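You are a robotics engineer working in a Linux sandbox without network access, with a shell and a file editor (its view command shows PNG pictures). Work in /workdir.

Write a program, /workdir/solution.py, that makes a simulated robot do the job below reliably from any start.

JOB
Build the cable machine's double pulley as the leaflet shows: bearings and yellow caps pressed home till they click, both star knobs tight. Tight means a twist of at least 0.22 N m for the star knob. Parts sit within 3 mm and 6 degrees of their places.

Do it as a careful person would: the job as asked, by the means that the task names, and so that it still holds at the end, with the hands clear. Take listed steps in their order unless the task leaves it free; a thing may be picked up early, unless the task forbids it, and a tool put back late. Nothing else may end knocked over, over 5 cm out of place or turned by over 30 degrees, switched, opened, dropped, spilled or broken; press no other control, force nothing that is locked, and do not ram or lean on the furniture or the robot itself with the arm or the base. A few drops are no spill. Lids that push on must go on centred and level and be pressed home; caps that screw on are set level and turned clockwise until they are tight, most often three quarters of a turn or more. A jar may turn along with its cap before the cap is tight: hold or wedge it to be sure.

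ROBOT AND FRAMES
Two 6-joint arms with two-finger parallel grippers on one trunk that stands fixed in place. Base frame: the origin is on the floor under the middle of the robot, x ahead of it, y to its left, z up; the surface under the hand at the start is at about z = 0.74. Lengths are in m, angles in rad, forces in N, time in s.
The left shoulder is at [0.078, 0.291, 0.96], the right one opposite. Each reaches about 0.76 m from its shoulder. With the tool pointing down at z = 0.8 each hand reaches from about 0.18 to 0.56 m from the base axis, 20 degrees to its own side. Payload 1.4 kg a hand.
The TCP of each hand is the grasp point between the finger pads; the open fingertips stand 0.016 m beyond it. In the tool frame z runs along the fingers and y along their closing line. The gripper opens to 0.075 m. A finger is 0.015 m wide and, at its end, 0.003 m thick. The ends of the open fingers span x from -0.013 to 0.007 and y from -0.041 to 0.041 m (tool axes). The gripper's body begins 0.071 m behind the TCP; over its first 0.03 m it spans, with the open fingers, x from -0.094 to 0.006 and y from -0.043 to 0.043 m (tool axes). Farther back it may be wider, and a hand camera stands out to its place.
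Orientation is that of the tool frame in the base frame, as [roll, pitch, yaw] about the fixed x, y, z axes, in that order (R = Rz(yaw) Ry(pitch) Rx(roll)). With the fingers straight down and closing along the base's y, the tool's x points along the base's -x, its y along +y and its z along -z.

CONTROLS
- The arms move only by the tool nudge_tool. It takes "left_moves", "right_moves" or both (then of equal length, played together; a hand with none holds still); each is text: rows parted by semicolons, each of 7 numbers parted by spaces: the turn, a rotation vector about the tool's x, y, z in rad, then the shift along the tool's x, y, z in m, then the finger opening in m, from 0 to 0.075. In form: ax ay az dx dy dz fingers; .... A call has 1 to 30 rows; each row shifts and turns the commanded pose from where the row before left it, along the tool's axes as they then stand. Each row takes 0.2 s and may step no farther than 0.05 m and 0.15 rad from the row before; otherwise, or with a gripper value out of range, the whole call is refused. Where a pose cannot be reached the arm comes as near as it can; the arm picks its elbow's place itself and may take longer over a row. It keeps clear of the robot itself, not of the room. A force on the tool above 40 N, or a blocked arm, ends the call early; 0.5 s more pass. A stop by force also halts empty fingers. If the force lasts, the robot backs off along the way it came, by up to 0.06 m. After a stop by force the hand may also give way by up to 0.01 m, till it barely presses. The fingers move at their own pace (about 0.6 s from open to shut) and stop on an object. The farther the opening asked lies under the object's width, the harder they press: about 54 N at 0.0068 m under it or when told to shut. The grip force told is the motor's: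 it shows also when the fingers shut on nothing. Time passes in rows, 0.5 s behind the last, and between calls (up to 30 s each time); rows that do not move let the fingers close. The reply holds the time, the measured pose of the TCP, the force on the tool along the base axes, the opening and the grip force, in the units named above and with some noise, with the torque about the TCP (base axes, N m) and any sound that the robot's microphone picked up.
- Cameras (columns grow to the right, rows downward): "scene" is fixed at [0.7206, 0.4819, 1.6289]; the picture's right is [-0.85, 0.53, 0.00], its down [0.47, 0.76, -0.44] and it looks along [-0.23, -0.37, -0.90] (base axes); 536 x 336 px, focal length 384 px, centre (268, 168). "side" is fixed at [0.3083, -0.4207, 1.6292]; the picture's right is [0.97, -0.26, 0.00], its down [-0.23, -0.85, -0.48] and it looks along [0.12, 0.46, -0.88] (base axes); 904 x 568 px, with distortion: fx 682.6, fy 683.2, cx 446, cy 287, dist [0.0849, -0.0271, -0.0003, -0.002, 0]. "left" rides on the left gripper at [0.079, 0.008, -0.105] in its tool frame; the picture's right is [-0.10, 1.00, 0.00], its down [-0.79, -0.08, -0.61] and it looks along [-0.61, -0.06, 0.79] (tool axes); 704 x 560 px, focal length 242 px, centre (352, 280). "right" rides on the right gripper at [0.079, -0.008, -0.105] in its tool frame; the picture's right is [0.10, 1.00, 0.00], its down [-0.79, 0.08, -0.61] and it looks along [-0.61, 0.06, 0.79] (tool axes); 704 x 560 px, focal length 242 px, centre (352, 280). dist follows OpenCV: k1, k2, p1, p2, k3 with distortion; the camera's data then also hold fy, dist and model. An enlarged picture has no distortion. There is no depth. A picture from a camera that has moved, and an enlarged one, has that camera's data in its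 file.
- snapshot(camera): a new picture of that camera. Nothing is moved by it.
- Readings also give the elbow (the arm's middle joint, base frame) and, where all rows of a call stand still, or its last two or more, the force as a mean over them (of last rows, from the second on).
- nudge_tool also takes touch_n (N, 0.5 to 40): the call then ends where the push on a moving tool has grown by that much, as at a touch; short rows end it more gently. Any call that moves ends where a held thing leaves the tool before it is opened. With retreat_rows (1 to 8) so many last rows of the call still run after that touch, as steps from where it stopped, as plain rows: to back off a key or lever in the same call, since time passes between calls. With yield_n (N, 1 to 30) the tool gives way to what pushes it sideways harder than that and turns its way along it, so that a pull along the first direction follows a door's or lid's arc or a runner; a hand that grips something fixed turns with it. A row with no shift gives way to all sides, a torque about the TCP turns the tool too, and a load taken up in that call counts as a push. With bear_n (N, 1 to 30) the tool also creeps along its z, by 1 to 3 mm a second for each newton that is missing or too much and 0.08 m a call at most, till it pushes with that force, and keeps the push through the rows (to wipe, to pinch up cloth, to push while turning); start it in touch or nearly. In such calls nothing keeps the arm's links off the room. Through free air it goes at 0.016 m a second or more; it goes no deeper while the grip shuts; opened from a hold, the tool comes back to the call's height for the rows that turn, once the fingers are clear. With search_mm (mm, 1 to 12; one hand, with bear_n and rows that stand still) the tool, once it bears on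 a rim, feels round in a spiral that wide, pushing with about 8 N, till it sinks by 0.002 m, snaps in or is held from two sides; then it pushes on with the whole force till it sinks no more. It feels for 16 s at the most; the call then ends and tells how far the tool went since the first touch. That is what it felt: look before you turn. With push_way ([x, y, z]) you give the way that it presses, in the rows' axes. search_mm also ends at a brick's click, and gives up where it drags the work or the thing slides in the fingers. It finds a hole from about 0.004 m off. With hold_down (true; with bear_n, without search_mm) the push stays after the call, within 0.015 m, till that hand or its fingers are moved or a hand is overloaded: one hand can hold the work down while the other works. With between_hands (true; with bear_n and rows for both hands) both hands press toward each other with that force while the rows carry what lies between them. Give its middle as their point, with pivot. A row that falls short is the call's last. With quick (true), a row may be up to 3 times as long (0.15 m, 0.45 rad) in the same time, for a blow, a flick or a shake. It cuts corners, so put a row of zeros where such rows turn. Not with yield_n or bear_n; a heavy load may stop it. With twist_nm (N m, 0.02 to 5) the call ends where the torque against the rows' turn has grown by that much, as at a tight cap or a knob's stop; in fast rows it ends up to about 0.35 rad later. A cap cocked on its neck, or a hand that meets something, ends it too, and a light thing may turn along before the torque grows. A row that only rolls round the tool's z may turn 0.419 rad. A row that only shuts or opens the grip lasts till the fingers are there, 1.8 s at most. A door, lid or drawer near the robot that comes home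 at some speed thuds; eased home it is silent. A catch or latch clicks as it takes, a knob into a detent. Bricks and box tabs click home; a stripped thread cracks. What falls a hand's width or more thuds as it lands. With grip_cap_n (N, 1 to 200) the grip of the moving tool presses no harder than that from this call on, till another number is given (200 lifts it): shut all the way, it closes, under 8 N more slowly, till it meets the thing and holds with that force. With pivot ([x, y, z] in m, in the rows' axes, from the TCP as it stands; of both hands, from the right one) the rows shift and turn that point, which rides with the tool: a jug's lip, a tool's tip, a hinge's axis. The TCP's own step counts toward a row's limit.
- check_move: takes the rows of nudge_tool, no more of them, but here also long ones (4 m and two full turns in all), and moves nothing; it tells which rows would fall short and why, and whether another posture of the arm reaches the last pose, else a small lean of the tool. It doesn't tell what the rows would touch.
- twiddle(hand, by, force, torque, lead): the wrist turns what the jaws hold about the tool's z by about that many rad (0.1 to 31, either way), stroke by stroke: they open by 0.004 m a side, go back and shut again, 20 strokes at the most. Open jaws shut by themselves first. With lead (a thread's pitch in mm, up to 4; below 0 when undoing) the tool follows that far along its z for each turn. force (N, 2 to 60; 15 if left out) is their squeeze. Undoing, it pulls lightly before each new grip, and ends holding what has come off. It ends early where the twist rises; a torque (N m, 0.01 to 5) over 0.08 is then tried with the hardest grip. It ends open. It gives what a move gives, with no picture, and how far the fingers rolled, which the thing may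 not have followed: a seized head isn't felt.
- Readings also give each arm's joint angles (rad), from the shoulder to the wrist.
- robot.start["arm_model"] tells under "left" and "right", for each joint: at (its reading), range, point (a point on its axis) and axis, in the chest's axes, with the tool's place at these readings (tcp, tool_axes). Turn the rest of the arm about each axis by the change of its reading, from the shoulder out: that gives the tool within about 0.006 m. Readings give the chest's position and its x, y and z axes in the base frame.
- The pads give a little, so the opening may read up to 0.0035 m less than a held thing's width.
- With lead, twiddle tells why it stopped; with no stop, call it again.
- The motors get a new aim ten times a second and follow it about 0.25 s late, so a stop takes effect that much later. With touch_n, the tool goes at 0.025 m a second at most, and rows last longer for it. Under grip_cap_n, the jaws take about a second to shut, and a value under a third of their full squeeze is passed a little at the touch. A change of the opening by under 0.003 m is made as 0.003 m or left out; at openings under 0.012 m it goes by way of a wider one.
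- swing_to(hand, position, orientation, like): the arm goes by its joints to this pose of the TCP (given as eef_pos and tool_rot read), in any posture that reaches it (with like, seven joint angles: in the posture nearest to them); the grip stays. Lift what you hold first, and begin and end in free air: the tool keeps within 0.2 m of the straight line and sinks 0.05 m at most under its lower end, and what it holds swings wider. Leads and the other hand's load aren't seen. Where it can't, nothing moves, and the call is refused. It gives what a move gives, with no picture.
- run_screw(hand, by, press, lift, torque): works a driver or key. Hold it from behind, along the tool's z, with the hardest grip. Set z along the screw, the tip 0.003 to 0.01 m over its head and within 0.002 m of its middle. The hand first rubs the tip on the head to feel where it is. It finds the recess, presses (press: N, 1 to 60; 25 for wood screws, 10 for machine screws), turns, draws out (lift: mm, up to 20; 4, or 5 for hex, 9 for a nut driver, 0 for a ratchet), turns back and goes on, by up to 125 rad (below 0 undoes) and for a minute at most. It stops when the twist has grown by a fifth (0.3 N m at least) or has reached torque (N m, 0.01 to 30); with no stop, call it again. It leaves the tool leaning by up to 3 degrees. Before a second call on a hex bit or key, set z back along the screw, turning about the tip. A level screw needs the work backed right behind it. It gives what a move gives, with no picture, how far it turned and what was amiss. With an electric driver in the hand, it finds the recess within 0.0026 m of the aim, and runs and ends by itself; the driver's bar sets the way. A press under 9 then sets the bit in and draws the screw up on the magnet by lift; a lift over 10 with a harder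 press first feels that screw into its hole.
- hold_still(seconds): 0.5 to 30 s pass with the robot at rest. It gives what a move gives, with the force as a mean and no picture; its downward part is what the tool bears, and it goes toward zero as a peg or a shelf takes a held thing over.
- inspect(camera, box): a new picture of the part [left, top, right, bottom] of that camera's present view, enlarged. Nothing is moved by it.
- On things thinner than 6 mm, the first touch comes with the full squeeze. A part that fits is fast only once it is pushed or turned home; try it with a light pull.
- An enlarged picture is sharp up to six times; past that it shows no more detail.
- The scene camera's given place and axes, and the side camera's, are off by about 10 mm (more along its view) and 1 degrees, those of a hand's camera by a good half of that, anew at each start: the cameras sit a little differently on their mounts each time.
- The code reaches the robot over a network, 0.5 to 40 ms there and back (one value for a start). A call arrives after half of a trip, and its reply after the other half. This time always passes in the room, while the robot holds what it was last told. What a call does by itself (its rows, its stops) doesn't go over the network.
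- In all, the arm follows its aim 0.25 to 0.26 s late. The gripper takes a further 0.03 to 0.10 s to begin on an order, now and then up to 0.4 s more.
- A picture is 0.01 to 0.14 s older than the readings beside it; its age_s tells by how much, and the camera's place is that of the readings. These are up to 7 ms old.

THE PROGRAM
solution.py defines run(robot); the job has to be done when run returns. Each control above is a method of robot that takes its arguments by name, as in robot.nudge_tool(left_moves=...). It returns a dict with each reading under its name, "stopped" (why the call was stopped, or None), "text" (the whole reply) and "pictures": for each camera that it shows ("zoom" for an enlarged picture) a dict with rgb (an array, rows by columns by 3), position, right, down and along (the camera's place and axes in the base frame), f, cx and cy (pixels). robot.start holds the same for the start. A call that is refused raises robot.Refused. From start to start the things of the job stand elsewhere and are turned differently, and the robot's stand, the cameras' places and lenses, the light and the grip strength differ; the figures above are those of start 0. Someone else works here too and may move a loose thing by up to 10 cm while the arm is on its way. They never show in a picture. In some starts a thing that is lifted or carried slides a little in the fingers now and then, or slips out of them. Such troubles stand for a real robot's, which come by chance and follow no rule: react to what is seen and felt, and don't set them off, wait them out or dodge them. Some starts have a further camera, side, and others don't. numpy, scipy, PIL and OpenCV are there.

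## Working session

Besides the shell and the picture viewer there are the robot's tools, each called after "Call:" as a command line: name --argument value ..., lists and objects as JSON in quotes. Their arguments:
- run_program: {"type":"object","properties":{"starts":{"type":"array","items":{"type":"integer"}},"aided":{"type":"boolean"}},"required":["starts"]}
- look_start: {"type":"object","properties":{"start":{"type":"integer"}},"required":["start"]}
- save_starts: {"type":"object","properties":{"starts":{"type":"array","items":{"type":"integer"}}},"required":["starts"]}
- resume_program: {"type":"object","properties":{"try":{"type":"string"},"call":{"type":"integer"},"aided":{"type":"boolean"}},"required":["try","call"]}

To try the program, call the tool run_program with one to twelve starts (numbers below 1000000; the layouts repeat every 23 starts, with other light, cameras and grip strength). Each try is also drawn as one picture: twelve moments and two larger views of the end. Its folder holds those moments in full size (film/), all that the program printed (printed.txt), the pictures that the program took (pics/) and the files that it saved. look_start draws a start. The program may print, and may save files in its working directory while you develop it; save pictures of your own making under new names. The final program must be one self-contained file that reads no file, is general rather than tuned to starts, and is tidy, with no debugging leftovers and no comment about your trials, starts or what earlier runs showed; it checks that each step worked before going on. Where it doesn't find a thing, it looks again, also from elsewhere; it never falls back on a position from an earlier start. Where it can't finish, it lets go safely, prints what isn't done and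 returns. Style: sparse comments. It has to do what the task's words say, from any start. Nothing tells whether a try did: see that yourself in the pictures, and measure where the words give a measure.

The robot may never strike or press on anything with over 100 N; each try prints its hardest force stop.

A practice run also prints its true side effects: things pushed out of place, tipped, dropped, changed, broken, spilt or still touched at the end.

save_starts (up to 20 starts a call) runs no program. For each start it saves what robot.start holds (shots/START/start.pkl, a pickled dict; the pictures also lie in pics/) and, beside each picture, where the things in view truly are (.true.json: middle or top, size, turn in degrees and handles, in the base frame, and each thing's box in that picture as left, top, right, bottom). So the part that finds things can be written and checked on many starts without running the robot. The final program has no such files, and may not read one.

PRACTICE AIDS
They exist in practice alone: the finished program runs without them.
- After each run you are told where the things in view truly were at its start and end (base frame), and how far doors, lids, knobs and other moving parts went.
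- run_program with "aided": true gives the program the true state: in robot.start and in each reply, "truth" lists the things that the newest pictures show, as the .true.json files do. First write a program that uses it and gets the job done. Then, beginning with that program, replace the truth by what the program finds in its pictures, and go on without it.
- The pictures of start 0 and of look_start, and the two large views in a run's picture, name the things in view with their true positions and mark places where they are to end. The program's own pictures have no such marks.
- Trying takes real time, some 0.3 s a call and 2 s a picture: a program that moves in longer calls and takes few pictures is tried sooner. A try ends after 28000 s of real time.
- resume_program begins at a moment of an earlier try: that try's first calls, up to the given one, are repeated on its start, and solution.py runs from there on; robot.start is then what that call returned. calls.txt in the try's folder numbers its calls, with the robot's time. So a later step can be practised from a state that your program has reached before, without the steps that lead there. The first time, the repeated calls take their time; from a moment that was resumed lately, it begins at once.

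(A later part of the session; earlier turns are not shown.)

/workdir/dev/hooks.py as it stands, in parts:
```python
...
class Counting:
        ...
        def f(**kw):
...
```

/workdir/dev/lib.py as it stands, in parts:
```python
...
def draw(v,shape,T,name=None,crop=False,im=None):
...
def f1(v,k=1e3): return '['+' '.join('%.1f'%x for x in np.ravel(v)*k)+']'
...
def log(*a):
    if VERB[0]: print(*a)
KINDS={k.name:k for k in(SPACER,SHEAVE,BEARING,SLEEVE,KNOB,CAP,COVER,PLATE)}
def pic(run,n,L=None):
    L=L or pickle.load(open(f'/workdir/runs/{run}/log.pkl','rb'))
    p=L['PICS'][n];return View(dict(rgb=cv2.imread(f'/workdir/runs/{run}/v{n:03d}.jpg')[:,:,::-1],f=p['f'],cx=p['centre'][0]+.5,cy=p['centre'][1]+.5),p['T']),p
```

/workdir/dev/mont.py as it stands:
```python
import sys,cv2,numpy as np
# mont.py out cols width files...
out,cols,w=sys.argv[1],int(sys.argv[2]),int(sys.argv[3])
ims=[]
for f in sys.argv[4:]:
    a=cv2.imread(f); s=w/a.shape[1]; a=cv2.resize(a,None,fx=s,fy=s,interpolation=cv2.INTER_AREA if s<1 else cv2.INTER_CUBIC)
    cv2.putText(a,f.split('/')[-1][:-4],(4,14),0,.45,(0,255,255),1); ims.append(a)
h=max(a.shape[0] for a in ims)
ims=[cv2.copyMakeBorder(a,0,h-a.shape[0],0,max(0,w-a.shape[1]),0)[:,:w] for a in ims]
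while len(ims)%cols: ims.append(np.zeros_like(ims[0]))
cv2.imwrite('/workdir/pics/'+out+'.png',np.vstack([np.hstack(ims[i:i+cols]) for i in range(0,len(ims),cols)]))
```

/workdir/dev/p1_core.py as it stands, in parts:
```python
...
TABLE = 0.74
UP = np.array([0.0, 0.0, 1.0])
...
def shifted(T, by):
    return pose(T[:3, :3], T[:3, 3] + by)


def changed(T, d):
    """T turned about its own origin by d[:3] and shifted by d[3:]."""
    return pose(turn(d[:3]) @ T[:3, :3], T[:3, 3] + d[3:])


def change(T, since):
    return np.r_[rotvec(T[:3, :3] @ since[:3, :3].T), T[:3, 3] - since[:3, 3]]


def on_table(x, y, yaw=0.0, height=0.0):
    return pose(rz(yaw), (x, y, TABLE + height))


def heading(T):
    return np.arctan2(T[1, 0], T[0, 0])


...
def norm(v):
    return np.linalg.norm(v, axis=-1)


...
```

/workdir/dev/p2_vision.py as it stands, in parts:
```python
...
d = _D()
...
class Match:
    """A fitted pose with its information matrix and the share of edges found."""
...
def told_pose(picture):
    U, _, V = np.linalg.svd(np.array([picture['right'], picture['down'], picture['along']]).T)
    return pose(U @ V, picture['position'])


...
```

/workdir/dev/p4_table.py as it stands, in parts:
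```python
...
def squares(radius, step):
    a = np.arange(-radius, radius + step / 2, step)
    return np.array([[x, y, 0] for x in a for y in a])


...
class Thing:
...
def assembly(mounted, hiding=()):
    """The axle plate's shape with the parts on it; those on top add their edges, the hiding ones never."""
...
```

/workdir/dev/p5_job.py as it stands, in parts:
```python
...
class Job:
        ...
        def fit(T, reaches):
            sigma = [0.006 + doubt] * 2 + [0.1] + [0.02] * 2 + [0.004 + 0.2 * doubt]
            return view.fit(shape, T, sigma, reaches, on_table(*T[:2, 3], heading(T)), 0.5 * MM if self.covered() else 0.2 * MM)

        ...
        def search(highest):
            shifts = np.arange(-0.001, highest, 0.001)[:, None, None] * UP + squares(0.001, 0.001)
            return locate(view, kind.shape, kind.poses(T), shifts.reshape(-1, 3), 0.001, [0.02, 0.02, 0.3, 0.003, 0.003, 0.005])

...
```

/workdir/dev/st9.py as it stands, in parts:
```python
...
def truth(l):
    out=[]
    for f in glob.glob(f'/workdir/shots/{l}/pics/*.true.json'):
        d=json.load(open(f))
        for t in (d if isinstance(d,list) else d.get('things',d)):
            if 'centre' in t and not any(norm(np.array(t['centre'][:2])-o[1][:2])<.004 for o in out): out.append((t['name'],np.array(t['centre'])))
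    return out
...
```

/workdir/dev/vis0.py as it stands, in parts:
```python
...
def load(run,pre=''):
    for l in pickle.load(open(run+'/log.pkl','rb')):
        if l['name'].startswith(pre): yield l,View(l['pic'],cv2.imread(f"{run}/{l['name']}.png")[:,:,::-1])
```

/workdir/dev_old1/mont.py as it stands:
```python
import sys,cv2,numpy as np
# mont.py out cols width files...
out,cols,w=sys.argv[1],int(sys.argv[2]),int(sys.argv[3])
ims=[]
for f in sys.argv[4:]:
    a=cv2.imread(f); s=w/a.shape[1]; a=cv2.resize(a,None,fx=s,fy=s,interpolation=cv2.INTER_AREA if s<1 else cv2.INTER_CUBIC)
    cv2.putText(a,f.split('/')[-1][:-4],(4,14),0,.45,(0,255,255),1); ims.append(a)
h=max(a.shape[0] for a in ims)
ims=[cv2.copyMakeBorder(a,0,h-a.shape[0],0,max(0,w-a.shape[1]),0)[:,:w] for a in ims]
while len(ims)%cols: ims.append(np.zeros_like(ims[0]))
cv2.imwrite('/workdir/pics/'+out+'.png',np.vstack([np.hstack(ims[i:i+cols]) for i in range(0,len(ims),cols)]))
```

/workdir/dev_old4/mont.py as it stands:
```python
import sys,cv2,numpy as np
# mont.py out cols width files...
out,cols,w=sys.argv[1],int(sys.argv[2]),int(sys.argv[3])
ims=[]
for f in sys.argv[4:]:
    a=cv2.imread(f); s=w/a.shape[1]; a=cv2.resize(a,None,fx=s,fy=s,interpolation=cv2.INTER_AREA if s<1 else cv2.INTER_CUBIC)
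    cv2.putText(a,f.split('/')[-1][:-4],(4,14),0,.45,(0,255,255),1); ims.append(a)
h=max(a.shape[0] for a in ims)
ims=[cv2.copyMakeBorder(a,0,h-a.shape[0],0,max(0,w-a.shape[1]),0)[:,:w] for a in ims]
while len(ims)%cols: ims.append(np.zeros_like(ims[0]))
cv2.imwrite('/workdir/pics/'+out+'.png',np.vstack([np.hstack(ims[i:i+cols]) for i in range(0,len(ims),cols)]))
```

```bash
cd /workdir/dev; cat lib.py; echo ------; cat t19.py; echo -----; cat t20.py; echo ----; cat sh.py; echo ----; cat cp.py; echo ---; cat ed.py; ls ../shots/60 ../shots/60/pics; head -c 900 ../shots/60/pics/*scene*.true.json
```

```text
import pickle,glob,json,sys,time
for _f in ('p1_core','p2_vision','p3_arm','p4_table','p5_job'):
    import os
    if os.path.exists(f'/workdir/dev/{_f}.py'): exec(compile(open(f'/workdir/dev/{_f}.py').read(),_f,'exec'))
np.set_printoptions(precision=4,suppress=True,linewidth=170)
def draw(v,shape,T,name=None,crop=False,im=None):
    im=np.ascontiguousarray(v.rgb[:,:,::-1]).copy() if im is None else im
    P,u,n,c=v.edges(shape,T)
    if len(P):
        at,s=v.peaks(u,n,c,3);ok=((s>.3)&(np.abs(at)<max(1,.0002*v.scale(T[:3,3])))).any(1)
        for p,w in zip(u,ok): cv2.circle(im,tuple(np.int32(p*16)),14,(0,255,0) if w else (255,0,255),-1,cv2.LINE_AA,4)
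        if crop:
            c=u.mean(0);r=int(np.abs(u-c).max()*1.3)+5;im=cv2.getRectSubPix(im,(2*r,2*r),tuple(c))
    if name: cv2.imwrite(name,im)
    return im
def f1(v,k=1e3): return '['+' '.join('%.1f'%x for x in np.ravel(v)*k)+']'
VERB=[0]
def log(*a):
    if VERB[0]: print(*a)
KINDS={k.name:k for k in(SPACER,SHEAVE,BEARING,SLEEVE,KNOB,CAP,COVER,PLATE)}
def pic(run,n,L=None):
    L=L or pickle.load(open(f'/workdir/runs/{run}/log.pkl','rb'))
    p=L['PICS'][n];return View(dict(rgb=cv2.imread(f'/workdir/runs/{run}/v{n:03d}.jpg')[:,:,::-1],f=p['f'],cx=p['centre'][0]+.5,cy=p['centre'][1]+.5),p['T']),p
------
from lib import *
R=[]
for f in sorted(glob.glob('/workdir/shots/*/start.pkl'),key=lambda f:int(f.split('/')[3])):
    s=pickle.load(open(f,'rb'));line=f.split('/')[3]
    for side in SIGN:
        v=View(s['pictures'][side],nominal_mount(side));shape=finger_shape(s[side+'_gripper_width'])
        shifts=np.vstack([squares(.021,.0015)+d*UP for d in np.arange(-.03,.031,.003)])@v.T[:3,:3].T
        T=pose(p=shifts[v.search(shape,pose(),shifts,.0015).argmax()])
        m=v.fit(shape,T,[.01]*3+[.006]*3,[.004,.002,.001,.0005]);e=change(inv(v.T)@inv(m.T)@v.T,pose());R.append(e)
        line+=' | %s q%.2f f%.0f %s'%(side[0],m.quality,v.f,f1(e[3:]))
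    print(line)
print(f1(np.mean(R,0)),f1(np.std(R,0)),f1(np.abs(R).max(0)))
-----
from lib import *
from scipy.optimize import least_squares
def true_cam(n):
    s=pickle.load(open(f'/workdir/shots/{n}/start.pkl','rb'));d=json.load(open(f'/workdir/shots/{n}/pics/000_scene.true.json'));d=d if isinstance(d,list) else d['things']
    p=s['pictures']['scene'];v=View(p,told_pose(p));T0=v.T
    small=[t for t in d if 'plate' not in t['name']];P=np.array([t['centre'] for t in small]);U=np.array([np.reshape(t['box'],(2,2)).mean(0)-.5 for t in small])
    def res(x): v.T=changed(T0,x);return np.r_[(v.project(P)-U).ravel()/.5,x/np.r_[[.02]*3,[.012]*3]]
    x=least_squares(res,np.zeros(6),loss='soft_l1',x_scale=.01).x
    return T0,changed(T0,x),x,P,np.array([t['centre'] for t in d if t['name']=='axle plate'] or [P[0]])[0],v
if __name__=='__main__':
  X=[];W=[]
  for n in sorted(int(f.split('/')[3]) for f in glob.glob('/workdir/shots/*/start.pkl')):
    T0,T,x,P,pl,v=true_cam(n);v.T=T0
    back=lambda p:v.along_ray(apply(T0@inv(T),p),p[2]-TABLE)-p
    e=np.array([back(p) for p in P]);X.append(x);W.append((n,round(norm(back(pl))*1e3),round(norm(e-back(pl)).max()*1e3)))
  print(W);print(f1(np.std(X,0)))
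----
from lib import *
# sh.py run_start cols width n n n : draws the last (or best) fit of each shape in these pictures
run=sys.argv[1];L=pickle.load(open(f'/workdir/runs/{run}/log.pkl','rb'))
KINDS={k.name:k for k in(SPACER,SHEAVE,BEARING,SLEEVE,KNOB,CAP,COVER,PLATE)}
def load(n,L=L,run=run):
    p=L['PICS'][n];v=View(dict(rgb=cv2.imread(f'/workdir/runs/{run}/v{n:03d}.jpg')[:,:,::-1],f=p['f'],cx=p['centre'][0]+.5,cy=p['centre'][1]+.5),p['T']);return v,p
def setup(v,f):
    v.T=f['cam'];v.hand=f['hand'];v.screens=[(T,KINDS[k].solids) for T,k in f['screens'] if k]
if __name__=='__main__':
  out=[]
  for a in sys.argv[4:]:
    n=int(a.rstrip('r'));v,p=load(n);im=np.clip(v.rgb[:,:,::-1]*(110/max(v.rgb.mean(),60)),0,255).astype(np.uint8).copy();best={}
    for f in p['fits']:
        if f['shape'] not in best or f['quality']>best[f['shape']]['quality']: best[f['shape']]=f
    for k,f in best.items():
        shape=assembly(*[[Thing(KINDS[n],T) for n,T in g] for g in f['parts']]) if k=='assembly' else globals().get(k) if k!='shape' else None
        if shape and a[-1]!='r': setup(v,f);draw(v,shape,f['T'],im=im)
    cv2.imwrite(f'/tmp/{n}.png',im);out.append(f'/tmp/{n}.png')
  os.system('python3 /workdir/dev/mont.py m %s %s %s'%(sys.argv[2],sys.argv[3],' '.join(out)))
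----
from lib import *
class Dummy:
    pass
def loadcp(p):
    class U(pickle.Unpickler):
        def persistent_load(s,p): return Dummy() if p[0]=='robot' else globals()[p[1]] if p[0]=='class' else KINDS.get(p[1]) or {'leaflet':LEAFLET,'blocks':BLOCKS}[p[1]]
    return U(open(p,'rb')).load()[1]
---
def sub(f,a,b,n=1):
    s=open(f).read(); assert s.count(a)>=1,(f,a); s=s.replace(a,b) if n==0 else s.replace(a,b,n); open(f,'w').write(s)
def between(f,a,b,new):
    s=open(f).read(); i=s.index(a); j=s.index(b,i) if b else len(s); open(f,'w').write(s[:i]+new+s[j:])
../shots/60:
pics
start.pkl

../shots/60/pics:
000_left.json
000_left.png
000_left.true.json
000_right.json
000_right.png
000_right.true.json
000_scene.json
000_scene.png
000_scene.true.json
000_side.json
000_side.png
000_side.true.json
{"time_s": 0.0, "things": [{"name": "axle plate", "centre": [0.337, 0.059, 0.77], "size": [0.184, 0.056, 0.06], "yaw": -43.0, "tilt": 0, "foot_top_z": [0.74, 0.8], "box": [219, 147, 280, 202]}, {"name": "axle spacer", "centre": [0.466, 0.031, 0.744], "size": [0.019, 0.019, 0.008], "yaw": 71.0, "tilt": 0, "foot_top_z": [0.74, 0.748], "box": [295, 186, 303, 193]}, {"name": "axle spacer", "centre": [0.599, 0.365, 0.744], "size": [0.019, 0.019, 0.008], "yaw": 62.0, "tilt": 0, "foot_top_z": [0.74, 0.748], "box": [349, 123, 356, 128]}, {"name": "cable sheave", "centre": [0.394, 0.242, 0.749], "size": [0.058, 0.057, 0.018], "yaw": -153.0, "tilt": 0, "foot_top_z": [0.74, 0.758], "box": [269, 132, 290, 148]}, {"name": "axle spacer", "centre": [0.499, 0.299, 0.744], "size": [0.019, 0.019, 0.008], "yaw": -5.0, "tilt": 0, "foot_top_z": [0.74, 0.748], "box": [314, 131, 321, 137]}, {"name": "axle spac
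```

```bash
cd /workdir; head -60 runs/025_start60/out.txt | cut -c1-170
```

```text
13/1    slab [687.7 25.3] r 0.77 q 0.29 n 124
13/1    slab [370.7 80.0] r 0.66 q 0.86 n 381
13/1    slab [757.0 -146.4] r 0.29 q 0.16 n 73
17/3 plate left q 0.87 n 319 [42.1 60.2 14.5 -44.3 -2.5 -10.5]
20/4 plate left q 0.83 n 361 [-12.6 2.9 -1.8 -0.4 -2.9 -0.4]
23/5 plate left q 0.84 n 386 [1.7 -3.7 2.7 1.1 0.8 -0.5]
26/6 plate left q 0.89 n 348 [0.3 2.7 -0.4 -0.2 -0.5 0.9]
26/6    slab [651.6 -13.0] r 0.77 q 0.77 n 204
26/6    slab [721.5 -181.6] r 0.28 q 0.14 n 36
26/6    slab [734.4 -14.1] r 0.17 q 0.26 n 69
26/6    leaflet [3.1 -19.6 1544.8 54.9 -78.6 -13.3] q 1.00 n 115
26/6    cand sheave [401.3 237.8] r 0.68 q 0.83 n 118
26/6    cand sheave [450.9 351.1] r 0.65 q 0.82 n 115
26/6    cand sleeve [297.6 -301.0] r 1.18 q 0.98 n 110
26/6    cand sleeve [499.9 -311.8] r 1.09 q 0.97 n 109
26/6    cand sleeve [297.6 -301.3] r 0.75 q 0.93 n 105
26/6    cand sleeve [499.9 -311.8] r 0.72 q 0.98 n 110
26/6    cand cap [348.5 -206.9] r 0.75 q 0.49 n 45
26/6    cand cap [260.3 -203.0] r 0.72 q 0.54 n 50
26/6    cand cap [574.0 -148.6] r 0.70 q 0.53 n 49
26/6    cand star knob [493.0 -90.1] r 0.83 q 0.65 n 77
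26/6    cand star knob [339.1 -94.8] r 0.77 q 0.71 n 87
26/6    cand bearing [577.9 177.3] r 0.41 q 0.73 n 97
26/6    cand bearing [647.0 179.7] r 0.40 q 0.73 n 97
26/6    cand spacer [466.2 24.7] r 0.35 q 1.00 n 98
26/6    cand spacer [572.0 24.3] r 0.35 q 1.00 n 99
26/6    cand spacer [507.0 292.4] r 0.31 q 0.93 n 91
26/6    cand spacer [609.7 355.4] r 0.29 q 0.97 n 96
26/6 SURVEY 0 {'sleeve': 1, 'cap': 1}
32/7    cand sleeve [511.3 155.7] r 1.04 q 0.65 n 73
32/7    cand sleeve [511.3 155.7] r 0.62 q 0.65 n 73
32/7    cand cap [356.2 -202.4] r 0.61 q 0.54 n 50
32/7 SURVEY 1 {}
32/7 stations 688 [np.float64(3.37), np.float64(3.53), np.float64(3.58), np.float64(3.58), np.float64(3.58)] now 9.732981906391288
32/7 PICK axle plate left yaw -28 tilt 20 [338.3 57.8 740.5]
35/8 plate left q 0.87 n 287 [0.2 0.6 -0.9 -0.3 -0.2 0.0]
37/9 plate left q 0.88 n 261 [-0.3 -0.3 0.7 0.3 -0.1 0.1]
43/9 short [-0.0]
43/9 at [-3.6 -1.3 36.0]
45/9 grip w 7.4 f 22
45/9 PUT axle plate [290.0 0.0 740.0] -1.8325957145940461
49/9 down [285.2 2.2 741.0] w 7.4
53/10 plate left q 0.89 n 280 [-2.1 -1.4 2.0 0.5 -0.2 0.9]
53/10 CHECKPOINT 0 sim 87 real 97 cpu 19
53/10 PICK spacer right yaw 45 tilt 20 [466.2 24.7 740.0]
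60/12 plate right q 0.49 n 170 [-4.9 19.0 -47.5 -14.0 -37.4 -20.4]
63/13 plate right q 0.49 n 221 [-28.9 13.7 -14.7 9.8 9.1 12.3]
66/14 plate right q 0.36 n 165 [20.3 -2.2 -13.1 -2.0 -4.0 4.6]
69/15 plate right q 0.43 n 178 [41.4 -10.9 8.3 -3.6 -2.4 0.0]
72/16 plate right q 0.37 n 119 [46.5 -16.5 1.1 -16.0 -21.9 9.1]
75/17 plate right q 0.25 n 97 [36.6 -15.2 -26.0 -11.3 -3.7 1.6]
78/18 plate right q 0.47 n 216 [33.1 3.4 5.8 -4.3 -1.2 3.2]
81/19 thing spacer q 0.71 n 69 [-0.0 0.7 -0.0 -6.3 -11.8 -9.3] [459.9 12.9 730.7]
83/20 thing spacer q 0.99 n 97 [-29.1 104.7 0.4 3.7 1.4 0.5] [463.6 14.3 731.2]
87/20 short [2.1]
88/20 short [2.0]
88/20 at [-1.5 -3.7 1.8]
90/20 grip w 17.6 f 54
92/21 load spacer q 0.83 n 65 [-4.2 6.5 3.2 -1.4 0.5 0.4] w 17.6
92/21 THREAD spacer -0.041 cost 0.79 yaw 164 [2.1 0.5 19.8] [-435.5 -68.1 -897.6]
```

```bash
cd /workdir/dev; cat > t21.py <<'E'
from lib import *
run='025_start60';L=pickle.load(open(f'/workdir/runs/{run}/log.pkl','rb'))
for n in range(11,18):
    v,p=pic(run,n,L);f=max(p['fits'],key=lambda f:f['quality']*np.sqrt(f['count']));v.T=f['cam'];v.hand=f['hand']
    shape=assembly([]);t=time.time();T=on_table(*f['T'][:2,3],heading(f['T']),f['T'][2,3]-TABLE)
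    out=[]
    for lean in [(0,0)]+[(.08*np.cos(a),.08*np.sin(a)) for a in np.arange(6)*np.pi/3]:
        S=changed(T,np.r_[lean,0,0,0,0])
        m=v.fit(shape,S,[.056,.056,.1,.02,.02,.014],[.008,.005,.003,.0015,.0006])
        out.append(m)
    b=max(out,key=Match.merit)
    print(n,'%.2f'%f['quality'],[round(m.quality,2) for m in out],f1(change(b.T,T)),f1(b.T[2,3]-TABLE),'%.1fs'%(time.time()-t))
E
python3 t21.py 2>&1 | sed 's/np.float64//g'
```

```text
11 0.52 [(0.59), (0.5), (0.59), (0.73), (0.49), (0.31), (0.51)] [-50.9 93.3 -5.4 0.4 2.6 1.8] [-17.9] 0.3s
12 0.50 [(0.66), (0.29), (0.75), (0.76), (0.75), (0.49), (0.34)] [-42.4 83.6 3.7 -0.7 0.1 -2.5] [-10.0] 0.3s
13 0.40 [(0.76), (0.49), (0.47), (0.77), (0.44), (0.3), (0.28)] [-63.1 84.8 10.4 -0.9 -0.2 -3.1] [-6.1] 0.3s
14 0.43 [(0.51), (0.36), (0.45), (0.78), (0.77), (0.33), (0.3)] [-47.1 94.0 -3.0 1.1 4.0 -4.4] [-11.8] 0.3s
15 0.39 [(0.38), (0.37), (0.36), (0.46), (0.35), (0.21), (0.28)] [18.8 58.2 2.1 1.6 11.2 -13.1] [-12.4] 0.2s
16 0.25 [(0.31), (0.23), (0.32), (0.45), (0.29), (0.21), (0.18)] [-33.5 74.5 31.0 5.5 4.6 -9.0] [-14.8] 0.3s
17 0.47 [(0.57), (0.43), (0.76), (0.74), (0.75), (0.5), (0.49)] [-45.6 84.7 -3.8 -0.3 -0.3 -2.4] [-6.8] 0.3s
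```

```bash
cd /workdir; python3 - <<'E'
import glob,re
for f in sorted(glob.glob('runs/01[5-9]_*/out.txt')+glob.glob('runs/02*/out.txt')):
    q={'left':[],'right':[]};step=0;first={}
    for l in open(f):
        m=re.search(r'CHECKPOINT (\d+)',l)
        if m: step=int(m[1])
        m=re.search(r'plate (\w+) q ([\d.]+)',l)
        if m: q[m[1]].append(m[2][1:]);first.setdefault(m[1],step)
    print(f.split('/')[1].replace('start',''),' | '.join('%s@%d %s'%(s[0],first[s],' '.join(q[s][:4])) for s in first))
E
```

```text
015_2 r@3 .80 .83 .80 .76
016_0 l@0 .83 .87 .84 .80 | r@0 .79 .82 .76 .77
016_2 l@0 .80 .84 .83 .83 | r@0 .85 .83 .82 .89
016_5 l@0 .33 .83 .73 .78 | r@5 .47 .53 .47 .45
016_7 l@0 .77 .77 .84 .84 | r@0 .79 .83 .85 .86
017_5 
018_5 
019_0 l@0 .83 .87 .84 .80 | r@0 .79 .79 .74 .77
019_1 l@0 .77 .84 .79 .83 | r@0 .86 .79 .90 .88
019_10 l@0 .85 .82 .81 .80 | r@8 .69 .79 .77 .71
019_11 r@0 .66 .75 .70 .70 | l@0 .81 .87 .78 .80
019_2 l@0 .79 .83 .84 .81 | r@0 .85 .84 .82 .87
019_3 l@0 .82 .82 .78 .86 | r@0 .72 .78 .85 .71
019_4 l@0 .77 .83 .81 .77 | r@9 .72 .70 .60 .67
019_5 l@0 .30 .82 .72 .78 | r@13 .55 .54 .42 .71
019_6 l@0 .85 .80 .84 .87 | r@2 .80 .83 .82 .81
019_7 l@0 .75 .77 .87 .83 | r@9 .77 .81 .85 .78
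019_8 l@0 .76 .76 .75 .74 | r@0 .84 .85 .88 .86
019_9 l@0 .81 .84 .78 .79 | r@0 .73 .81 .75 .75
020_0 l@0 .82 .88 .84 .81 | r@0 .79 .80 .77 .75
020_1 l@0 .76 .83 .80 .83 | r@0 .87 .84 .89 .87
020_11 r@0 .68 .72 .70 .73 | l@0 .83 .85 .79 .80
020_25 l@0 .69 .73 .78 .77 | r@0 .81 .79 .76 .84
020_26 l@0 .85 .85 .78 .86 | r@0 .85 .83 .86 .85
020_27 l@0 .34 .80 .84 .84 | r@9 .74 .80 .75 .71
020_30 l@0 .82 .81 .90 .88 | r@9 .62 .68 .63 .67
020_31 l@0 .85 .88 .89 .85 | r@0 .75 .76 .79 .81
020_33 l@0 .82 .77 .79 .80 | r@0 .80 .80 .80 .80
020_5 l@0 .31 .81 .72 .79
020_6 l@0 .89 .79 .84 .86 | r@8 .71 .75 .72 .70
020_9 l@0 .82 .83 .77 .76 | r@0 .74 .79 .73 .74
021_24 l@0 .83 .80 .78 .79 | r@0 .84 .83 .89 .87
021_32 l@0 .84 .88 .83 .83 | r@0 .82 .88 .83 .82
021_54 l@0 .86 .89 .85 .82 | r@0 .81 .81 .84 .83
021_56 l@0 .77 .72 .75 .76 | r@3 .66 .71 .67 .70
022_12 l@0 .42 .89 .86 .85 | r@8 .73 .75 .69 .70
022_13 l@0 .74 .84 .78 .74 | r@0 .74 .79 .79 .82
022_14 l@0 .50 .86 .86 .88 | r@0 .14 .29 .78 .74
022_15 r@0 .80 .87 .77 .84 | l@0 .78 .81 .77 .81
022_16 r@0 .86 .85 .82 .80 | l@1 .79 .75 .80 .76
022_17 l@0 .82 .84 .80 .78 | r@0 .77 .75 .79 .76
022_18 l@0 .80 .83 .79 .81 | r@0 .86 .81 .85 .84
022_19 l@0 .22 .15 .29 .29
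022_20 l@0 .83 .85 .78 .84 | r@8 .75 .82 .81 .81
022_21 l@0 .39 .80 .82 .76 | r@5 .35 .87 .80 .82
022_22 l@0 .19 .41 .19 .42
023_35 l@0 .82 .81 .86 .80 | r@3 .79 .85 .75 .79
023_36 l@0 .68 .79 .70 .71 | r@8 .67 .72 .75 .69
023_37 l@0 .86 .88 .85 .89 | r@0 .67 .63 .67 .89
023_42 l@0 .77 .84 .83 .84 | r@0 .82 .83 .83 .82
023_44 l@0 .81 .84 .86 .85 | r@0 .85 .88 .82 .83
023_45 l@0 .78 .81 .85 .76 | r@5 .71 .76 .65 .70
025_40 l@0 .79 .80 .83 .80 | r@0 .83 .81 .86 .84
025_41 l@0 .83 .84 .83 .86 | r@4 .65 .68 .67 .58
025_50 l@0 .80 .82 .86 .86 | r@8 .70 .76 .78 .72
025_53 l@0 .75 .76 .82 .77 | r@0 .74 .79 .78 .76
025_60 l@0 .87 .83 .84 .89 | r@0 .49 .49 .36 .43
025_67 
```

```bash
cd /workdir/dev; cat > t22.py <<'E'
from lib import *
import re
cases=[]
for f in sorted(glob.glob('/workdir/runs/019_*/out.txt')+glob.glob('/workdir/runs/02*/out.txt')):
    k=Counter()
    for l in open(f):
        m=re.match(r'\d+/(\d+) plate (\w+) q ([\d.]+)',l)
        if m:
            k[m[2]]+=1
            if k[m[2]]<=(7 if '25_start60' in f else 4) and float(m[3])<.62: cases.append((f.split('/')[3],int(m[1])-1,float(m[3])))
LEANS=[np.zeros(6)]+[np.r_[.08*np.cos(a),.08*np.sin(a),0,0,0,0] for a in np.arange(6)*np.pi/3]
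Ls={}
for run,n,q in cases:
    L=Ls.setdefault(run,None) or pickle.load(open(f'/workdir/runs/{run}/log.pkl','rb'));Ls[run]=L
    v,p=pic(run,n,L);f=p['fits'][0];v.T=f['cam'];v.hand=f['hand'];P=f['T0']
    shape=assembly(*[[Thing(KINDS[n],T) for n,T in g] for g in f['parts']]);doubt=.05;step=.003
    shifts = np.vstack([squares(0.02 + doubt, step) + 0.012 * k * UP for k in range(-2,3)])
    fit=lambda T:v.fit(shape,T,[.056,.056,.1,.02,.02,.014],[.008,.005,.003,.0015,.0006],on_table(*T[:2,3],heading(T)))
    T=on_table(*P[:2,3],heading(P));t=time.time()
    S=shifted(T,shifts[v.search(shape,T,shifts,step).argmax()]);ts=time.time()-t
    a=[fit(changed(S,l)) for l in LEANS]
    F=a[0].T;F=on_table(*F[:2,3],heading(F),F[2,3]-TABLE)
    c=[fit(changed(F,l)) for l in LEANS]
    sc=[v.search(shape,changed(T,l),shifts,step) for l in LEANS]
    b=[fit(shifted(changed(T,l),shifts[s.argmax()])) for l,s in zip(LEANS,sc)]
    best=lambda ms:max(ms,key=Match.merit)
    print(run,n,q,'plain %.2f a %.2f c %.2f b %.2f b1 %.2f'%(a[0].quality,best(a).quality,best(c).quality,best(b).quality,b[np.argmax([s.max() for s in sc])].quality),f1(change(best(a+b+c).T,T)),best(a+b+c).count,'%.1f'%ts,flush=True)
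E
python3 t22.py 2>&1 | sed 's/np.float64//g'
```

```text
019_start4 89 0.6 plain 0.55 a 0.60 c 0.58 b 0.55 b1 0.55 [-7.6 -1.5 9.2 -2.3 -1.0 1.0] 226 0.8
019_start5 2 0.3 plain 0.58 a 0.71 c 0.71 b 0.71 b1 0.70 [17.4 73.1 -26.9 -45.5 2.3 -6.6] 235 0.8
019_start5 151 0.55 plain 0.65 a 0.65 c 0.65 b 0.67 b1 0.65 [-0.1 41.1 27.3 -30.8 4.4 -12.7] 275 0.6
019_start5 152 0.54 plain 0.70 a 0.70 c 0.70 b 0.70 b1 0.70 [0.6 48.9 -6.2 7.2 0.3 -11.1] 288 0.7
019_start5 153 0.42 plain 0.59 a 0.59 c 0.59 b 0.60 b1 0.59 [0.6 50.2 -19.0 4.5 0.4 -12.2] 211 0.6
020_start27 2 0.34 plain 0.73 a 0.76 c 0.77 b 0.76 b1 0.75 [15.0 -51.8 -71.2 40.4 -11.1 10.9] 344 0.8
020_start5 2 0.31 plain 0.66 a 0.71 c 0.71 b 0.71 b1 0.71 [17.8 73.4 -27.3 -45.8 2.0 -6.6] 234 0.7
022_start12 2 0.42 plain 0.82 a 0.82 c 0.82 b 0.82 b1 0.82 [-14.2 -67.3 -42.1 -9.0 3.7 18.1] 365 0.8
022_start14 3 0.5 plain 0.82 a 0.82 c 0.82 b 0.82 b1 0.82 [48.1 61.1 5.0 7.7 1.1 -13.8] 329 0.6
022_start14 8 0.14 plain 0.74 a 0.75 c 0.75 b 0.75 b1 0.75 [-64.2 101.1 -44.0 -31.6 -41.6 -26.9] 329 1.0
022_start14 10 0.29 plain 0.43 a 0.72 c 0.72 b 0.51 b1 0.51 [-59.1 92.0 -53.6 -24.6 -32.1 -11.7] 312 0.9
022_start19 2 0.22 plain 0.26 a 0.30 c 0.29 b 0.29 b1 0.24 [18.5 -25.6 -30.8 -48.4 6.8 -18.3] 134 0.6
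022_start19 4 0.15 plain 0.33 a 0.33 c 0.36 b 0.33 b1 0.22 [28.5 -31.0 17.0 14.4 11.0 13.9] 131 0.6
022_start19 6 0.29 plain 0.37 a 0.39 c 0.40 b 0.38 b1 0.35 [28.6 -37.4 14.4 16.6 12.1 15.0] 130 0.7
022_start19 8 0.29 plain 0.35 a 0.35 c 0.36 b 0.35 b1 0.35 [18.2 -31.6 16.6 14.4 7.6 14.2] 131 0.6
022_start21 2 0.39 plain 0.72 a 0.72 c 0.72 b 0.72 b1 0.67 [65.1 39.3 18.3 16.5 36.5 -17.3] 326 0.7
022_start21 53 0.35 plain 0.52 a 0.80 c 0.80 b 0.80 b1 0.79 [64.8 -23.4 8.4 -7.5 32.4 16.7] 321 0.8
022_start22 2 0.19 plain 0.73 a 0.77 c 0.78 b 0.77 b1 0.77 [72.0 32.9 -30.0 -35.7 3.0 -22.5] 345 0.8
022_start22 4 0.41 plain 0.58 a 0.81 c 0.81 b 0.81 b1 0.80 [55.6 33.3 -43.5 -31.3 -3.2 -14.6] 360 0.6
022_start22 6 0.19 plain 0.52 a 0.84 c 0.84 b 0.84 b1 0.84 [54.0 47.3 -44.0 -37.4 -2.9 -15.5] 336 0.5
022_start22 8 0.42 plain 0.55 a 0.76 c 0.75 b 0.76 b1 0.76 [59.1 38.4 -44.7 -32.5 -1.4 -13.9] 340 0.7
025_start41 42 0.58 plain 0.56 a 0.57 c 0.56 b 0.56 b1 0.56 [-5.8 -7.8 -6.9 1.4 -0.1 0.1] 231 0.8
025_start60 11 0.49 plain 0.50 a 0.51 c 0.52 b 0.74 b1 0.74 [-41.3 86.3 -51.8 -13.5 -34.6 -17.7] 259 0.7
025_start60 12 0.49 plain 0.53 a 0.75 c 0.75 b 0.75 b1 0.75 [-42.7 82.8 -10.3 8.9 9.2 -9.9] 338 0.7
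025_start60 13 0.36 plain 0.53 a 0.78 c 0.77 b 0.78 b1 0.78 [-59.5 83.3 -0.0 -3.0 -4.2 -6.1] 336 0.8
025_start60 14 0.43 plain 0.53 a 0.62 c 0.63 b 0.77 b1 0.77 [-48.1 90.8 5.2 -2.5 1.5 -11.6] 329 0.8
025_start60 15 0.37 plain 0.80 a 0.80 c 0.80 b 0.80 b1 0.80 [-49.2 108.9 12.9 -11.9 -1.3 -14.9] 292 0.6
025_start60 16 0.25 plain 0.46 a 0.72 c 0.73 b 0.73 b1 0.73 [-37.3 93.4 15.4 -4.8 1.7 -15.4] 290 0.8
025_start60 17 0.47 plain 0.50 a 0.76 c 0.76 b 0.76 b1 0.76 [-46.4 81.1 1.6 -4.5 -1.5 -6.6] 353 0.8
```

```bash
cd /workdir/dev; sed -i "s/small=\[t for t in d if 'plate' not in t\['name'\]\]/small=[t for t in d if 'plate' not in t['name'] and 'box' in t]/" t20.py; python3 t20.py; cat st9.py | head -20; grep -c "SURVEY [1-5]" ../runs/025_*/out.txt
```

```text
[(0, 8, 4), (1, 7, 5), (2, 7, 9), (3, 13, 8), (4, 10, 7), (5, 27, 9), (6, 12, 5), (7, 17, 4), (8, 20, 7), (9, 26, 7), (10, 25, 7), (11, 22, 18), (12, 33, 10), (13, 17, 4), (14, 11, 9), (15, 32, 3), (16, 11, 3), (17, 12, 3), (18, 18, 14), (19, 11, 7), (20, 29, 5), (21, 29, 7), (22, 28, 9), (37, 20, 4), (40, 22, 10), (41, 32, 28), (44, 24, 16), (50, 14, 6), (53, 36, 14), (60, 39, 12), (67, 22, 8), (100, 10, 5), (101, 28, 9), (102, 4, 9), (103, 20, 8), (104, 25, 17), (105, 26, 12), (106, 10, 6), (107, 18, 3), (108, 27, 8), (109, 19, 12), (110, 15, 11), (111, 4, 10), (112, 31, 6), (113, 23, 7)]
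[11.5 10.7 10.3 5.5 6.3 10.7]
from cp import *
import re
def truth(l):
    out=[]
    for f in glob.glob(f'/workdir/shots/{l}/pics/*.true.json'):
        d=json.load(open(f))
        for t in (d if isinstance(d,list) else d.get('things',d)):
            if 'centre' in t and not any(norm(np.array(t['centre'][:2])-o[1][:2])<.004 for o in out): out.append((t['name'],np.array(t['centre'])))
    return out
if __name__=='__main__':
  for l in (21,44): print([(n[-6:],(c[:2]*1e3).round().tolist()) for n,c in truth(l)])
  for r in sorted(glob.glob('/workdir/runs/02[123]_start*')):
    if not glob.glob(r+'/cp*.pkl'): continue
    s=int(r.split('start')[1]);T=truth(s%23);L=pickle.load(open(r+'/log.pkl','rb'));E={'left':[],'right':[]}
    for line in open(r+'/out.txt'):
        m=re.match(r'\d+/(\d+) thing (.*) q (\S+) n \d+ \[.*\] \[(.*)\]',line)
        if m and float(m[3])>.8:
            p=np.array(m[4].split(),float)/1e3;side=L['PICS'][int(m[1])-1]['side']
            c=[c for n,c in T if m[2].split()[0] in n and norm(c[:2]-p[:2])<.045]
            if c:
../runs/025_start40/out.txt:20
../runs/025_start41/out.txt:10
../runs/025_start50/out.txt:0
../runs/025_start53/out.txt:37
../runs/025_start60/out.txt:30
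../runs/025_start67/out.txt:0
```

```bash
cd /workdir/dev; cat > st10.py <<'E'
from st9 import *
H=[];out=[]
for r in sorted(glob.glob('/workdir/runs/02[0-5]_start*')):
    s=int(r.split('start')[1]);T=truth(s%23);L=pickle.load(open(r+'/log.pkl','rb'));E=[];first=True
    for line in open(r+'/out.txt'):
        if 'SURVEY 0' in line: first=False
        m=re.match(r'\d+/(\d+) +cand (.*) \[(.*)\] r \S+ q (\S+)',line)
        if m and float(m[4])>.6:
            p=np.array(m[3].split(),float)/1e3
            c=[norm(c[:2]-p) for n,c in T if m[2].split()[0] in n]
            if not c or m[2]=='cap': continue
            P=L['PICS'][int(m[1])-1]
            if first and min(c)<.07: E.append(min(c))
            elif '025' in r and P.get('panorama')==2 and min(c)<.05: H.append((s,norm(P['T'][:2,3]-p),min(c)))
    if E: out.append('%d:%.0f/%.0f'%(s,np.median(E)*1e3,max(E)*1e3))
print(' '.join(out))
H=np.array(H)
for s in np.unique(H[:,0]):
  print(s,[ '%.0f/%.0f(%d)'%(np.median(h)*1e3,h.max()*1e3,len(h)) for a in (0,.15,.3,.45,.6) for h in [H[(H[:,0]==s)&(H[:,1]>a)&(H[:,1]<a+.15),2]] if len(h)])
E
python3 st10.py; grep -n "thing\|FAILED\|PICK\|SURVEY" ../runs/025_start41/out.txt | cut -c1-140 | head -50
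```

```text
0:7/9 1:9/10 11:26/34 25:5/8 26:11/15 27:19/28 30:9/11 31:40/40 33:18/27 5:16/20 6:8/11 9:4/10 24:7/9 32:4/7 54:46/58 56:9/11 12:20/29 13:6/9 15:5/6 16:12/13 17:5/6 18:12/18 20:3/6 21:12/18 35:22/24 36:7/8 37:14/15 44:15/25 45:11/17 40:6/12 41:33/56 50:5/9 53:33/46 60:10/14
41.0 ['5/5(3)', '7/8(2)']
60.0 ['37/38(9)', '1/2(12)', '3/3(1)']
30:13/1 SURVEY 0 {'cover plate': 1, 'star knob': 2}
48:32/7 SURVEY 1 {}
50:32/7 PICK axle plate left yaw 29 tilt 20 [533.3 171.8 740.0]
61:51/10 PICK spacer left yaw 0 tilt 20 [509.7 342.9 740.0]
62:54/11 thing spacer q 0.99 n 96 [0.6 -0.1 -0.0 1.0 25.3 0.6] [510.6 368.2 740.6]
63:56/12 thing spacer q 0.96 n 93 [1.8 1.6 -0.1 0.2 1.0 0.1] [510.8 369.2 740.6]
83:78/17 PICK spacer left yaw 0 tilt 24 [617.3 350.3 740.0]
84:81/18 thing spacer q 0.99 n 97 [0.8 -0.2 0.0 -1.6 25.5 1.5] [615.7 375.8 741.5]
85:83/19 thing spacer q 0.98 n 96 [2.0 1.8 8.2 -0.1 2.4 -0.3] [615.6 378.3 741.2]
105:107/24 PICK sheave left yaw -30 tilt 20 [331.7 289.5 740.0]
106:110/25 thing sheave q 0.88 n 134 [1.4 0.2 -58.7 7.7 25.2 -3.0] [339.4 314.8 737.0]
107:112/26 thing sheave q 0.87 n 132 [2.1 0.3 -0.0 1.3 0.7 -1.0] [340.7 315.4 736.0]
126:144/31 PICK sheave left yaw -45 tilt 20 [550.0 244.6 740.0]
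127:147/32 thing sheave q 0.90 n 138 [1.8 0.7 4.2 3.6 29.4 -1.4] [553.6 274.0 738.6]
128:149/33 thing sheave q 0.87 n 132 [1.4 -0.9 -3.3 0.7 0.6 -0.4] [554.3 274.7 738.2]
148:177/38 PICK bearing right yaw 0 tilt 20 [520.4 -250.0 740.0]
153:196/44 thing bearing q 0.10 n 13 [0.0 -0.0 -0.0 7.6 33.8 -5.1] [528.0 -216.3 734.9]
154:196/44 FAILED the bearing is not where it was ['mount', 'fetch', 'pick', 'measure', 'see_thing']
185:211/46 SURVEY 0 {'bearing': 1, 'cover plate': 1, 'star knob': 1}
194:219/47 SURVEY 1 {}
196:219/47 PICK bearing right yaw 15 tilt 20 [528.2 -203.4 740.0]
197:222/48 thing bearing q 0.95 n 125 [-0.7 0.4 -0.1 1.5 4.0 -0.2] [529.8 -199.4 739.8]
198:224/49 thing bearing q 0.92 n 122 [-1.0 -0.9 1.8 0.7 2.5 -0.1] [530.5 -196.9 739.7]
227:276/57 PICK bearing right yaw 30 tilt 20 [482.5 17.9 740.0]
228:279/58 thing bearing q 0.94 n 124 [0.4 -0.8 -32.5 10.2 35.7 -1.2] [492.8 53.6 738.8]
229:281/59 thing bearing q 0.97 n 128 [-0.6 -0.0 -0.7 -1.8 2.6 1.7] [490.9 56.2 740.5]
256:327/67 thing spacer q 0.98 n 95 [1.6 -0.4 -0.2 -1.6 31.9 1.4] [686.7 265.8 741.4]
257:327/67 PICK spacer left yaw -0 tilt 43 [686.7 265.8 741.4]
258:330/68 thing spacer q 0.95 n 93 [1.3 -0.0 -0.1 0.4 0.1 -0.9] [687.2 265.9 740.4]
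259:332/69 thing spacer q 0.94 n 92 [0.8 -0.5 16.6 0.4 -0.8 -0.7] [687.6 265.1 739.7]
265:345/69 PICK spacer left yaw 0 tilt 20 [487.5 276.5 740.0]
266:348/70 thing spacer q 0.95 n 92 [0.6 0.2 -0.1 -1.9 0.5 -1.0] [485.6 277.1 739.0]
267:350/71 thing spacer q 0.97 n 94 [1.5 1.9 -4.6 0.6 -0.4 -0.2] [486.2 276.7 738.9]
285:380/77 PICK spacer left yaw 0 tilt 36 [673.5 320.3 740.0]
286:383/78 thing spacer q 0.99 n 97 [1.3 0.2 -0.1 -2.3 28.4 0.9] [671.2 348.7 740.9]
287:385/79 thing spacer q 0.96 n 94 [2.3 1.3 -9.6 0.3 0.2 -1.1] [671.5 348.9 739.9]
293:404/79 PICK spacer left yaw -0 tilt 20 [486.4 299.1 740.0]
294:407/80 thing spacer q 0.99 n 96 [0.5 0.4 0.2 -1.1 1.3 -0.9] [485.3 300.4 739.1]
295:409/81 thing spacer q 0.94 n 91 [1.8 1.9 -13.6 0.6 -0.7 -0.1] [486.0 299.7 739.0]
313:446/87 PICK sleeve right yaw 15 tilt 20 [411.4 -201.6 740.0]
314:452/88 thing sleeve q 0.90 n 101 [-3.1 -1.5 -67.2 17.8 -30.0 -2.8] [429.2 -231.6 737.2]
315:454/89 thing sleeve q 0.89 n 100 [-2.5 0.2 93.8 -0.1 0.9 0.5] [429.1 -230.7 737.6]
337:484/94 PICK sleeve right yaw 0 tilt 20 [413.8 -284.1 740.0]
338:487/95 thing sleeve q 0.19 n 21 [0.0 0.1 -0.1 48.7 9.2 -9.3] [462.5 -274.9 730.7]
339:487/95 FAILED the sleeve is not where it was ['mount', 'fetch', 'pick', 'measure', 'see_thing']
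363:502/97 SURVEY 0 {'cover plate': 1, 'star knob': 2}
371:510/98 SURVEY 1 {}
373:510/98 PICK sleeve right yaw 15 tilt 24 [411.4 -201.6 740.0]
374:513/99 thing sleeve q 0.19 n 21 [-29.7 26.3 -0.1 -3.4 33.7 4.1] [408.0 -167.9 744.1]
375:513/99 FAILED the sleeve is not where it was ['mount', 'fetch', 'pick', 'measure', 'see_thing']
```

```bash
cd /workdir/dev; for s in 41 53; do head -12 ../runs/025_start$s/out.txt | cut -c1-130; python3 -c "
from st9 import *
print([(n,c) for n,c in truth($s%23) if 'plate' in n])"; done
cat > t23.py <<'E'
from lib import *
out=[]
for run in ('025_start41','025_start53'):
    v,p=pic(run,0);fs=[f for f in p['fits'] if f['shape']=='assembly'];f=max(fs,key=lambda f:f['quality']);
    s=pickle.load(open(f'/workdir/shots/{run[-2:]}/start.pkl','rb'));v.T=told_pose(s['pictures']['scene']);print(v.T[:3,3],v.f,f['T'][:3,3])
    draw(v,assembly([]),f['T'],f'/tmp/{run}.png',crop=True);out.append(f'/tmp/{run}.png')
os.system('python3 mont.py m 2 600 '+' '.join(out))
E
python3 t23.py
```

```text
13/1    slab [672.6 -26.1] r 0.40 q 0.31 n 137
13/1    slab [528.6 140.3] r 0.26 q 0.40 n 182
13/1    slab [785.6 -143.7] r 0.18 q 0.23 n 102
13/1    slab [774.8 -65.0] r 0.13 q 0.26 n 111
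13/1    cand sheave [331.7 289.5] r 0.74 q 0.73 n 112
13/1    cand sheave [550.0 244.6] r 0.62 q 0.53 n 83
13/1    cand sleeve [411.8 -289.6] r 0.58 q 0.54 n 61
13/1    cand sleeve [551.2 47.0] r 0.58 q 0.95 n 106
13/1    cand sleeve [411.4 -201.6] r 0.56 q 0.89 n 101
13/1    cand sleeve [411.4 -201.6] r 0.44 q 0.87 n 98
13/1    cand sleeve [413.8 -284.1] r 0.44 q 0.90 n 101
13/1    cand sleeve [551.2 47.0] r 0.37 q 0.94 n 105
[('axle plate', array([0.532, 0.171, 0.77 ])), ('cover plate', array([0.673, 0.02 , 0.756]))]
13/1    slab [668.6 180.5] r 0.79 q 0.33 n 148
13/1    slab [543.4 85.2] r 0.64 q 0.45 n 204
13/1    slab [758.0 -91.5] r 0.34 q 0.18 n 80
13/1    slab [578.8 116.2] r 0.25 q 0.16 n 74
13/1    cand sheave [725.8 342.1] r 0.87 q 0.83 n 128
13/1    cand sheave [431.3 312.3] r 0.80 q 0.85 n 134
13/1    cand sleeve [483.9 -15.5] r 1.03 q 1.00 n 113
13/1    cand sleeve [636.9 -279.5] r 0.90 q 0.55 n 62
13/1    cand sleeve [499.4 -283.5] r 0.84 q 0.62 n 70
13/1    cand sleeve [548.9 129.6] r 0.31 q 0.42 n 48
13/1    cand cap [461.7 -221.3] r 0.63 q 0.61 n 57
13/1    cand cap [534.4 -36.1] r 0.62 q 0.49 n 46
[('axle plate', array([0.559, 0.056, 0.77 ])), ('cover plate', array([0.682, 0.149, 0.756]))]
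[0.7675 0.6337 1.4529] 1026.9 [0.5286 0.1403 0.7406]
[0.127  0.1826 1.8206] 1345.8000000000002 [0.5434 0.0852 0.7394]
```

View /workdir/dev/pics/m.png

```text
The path /workdir/dev/pics/m.png does not exist. Please provide a valid path.
```

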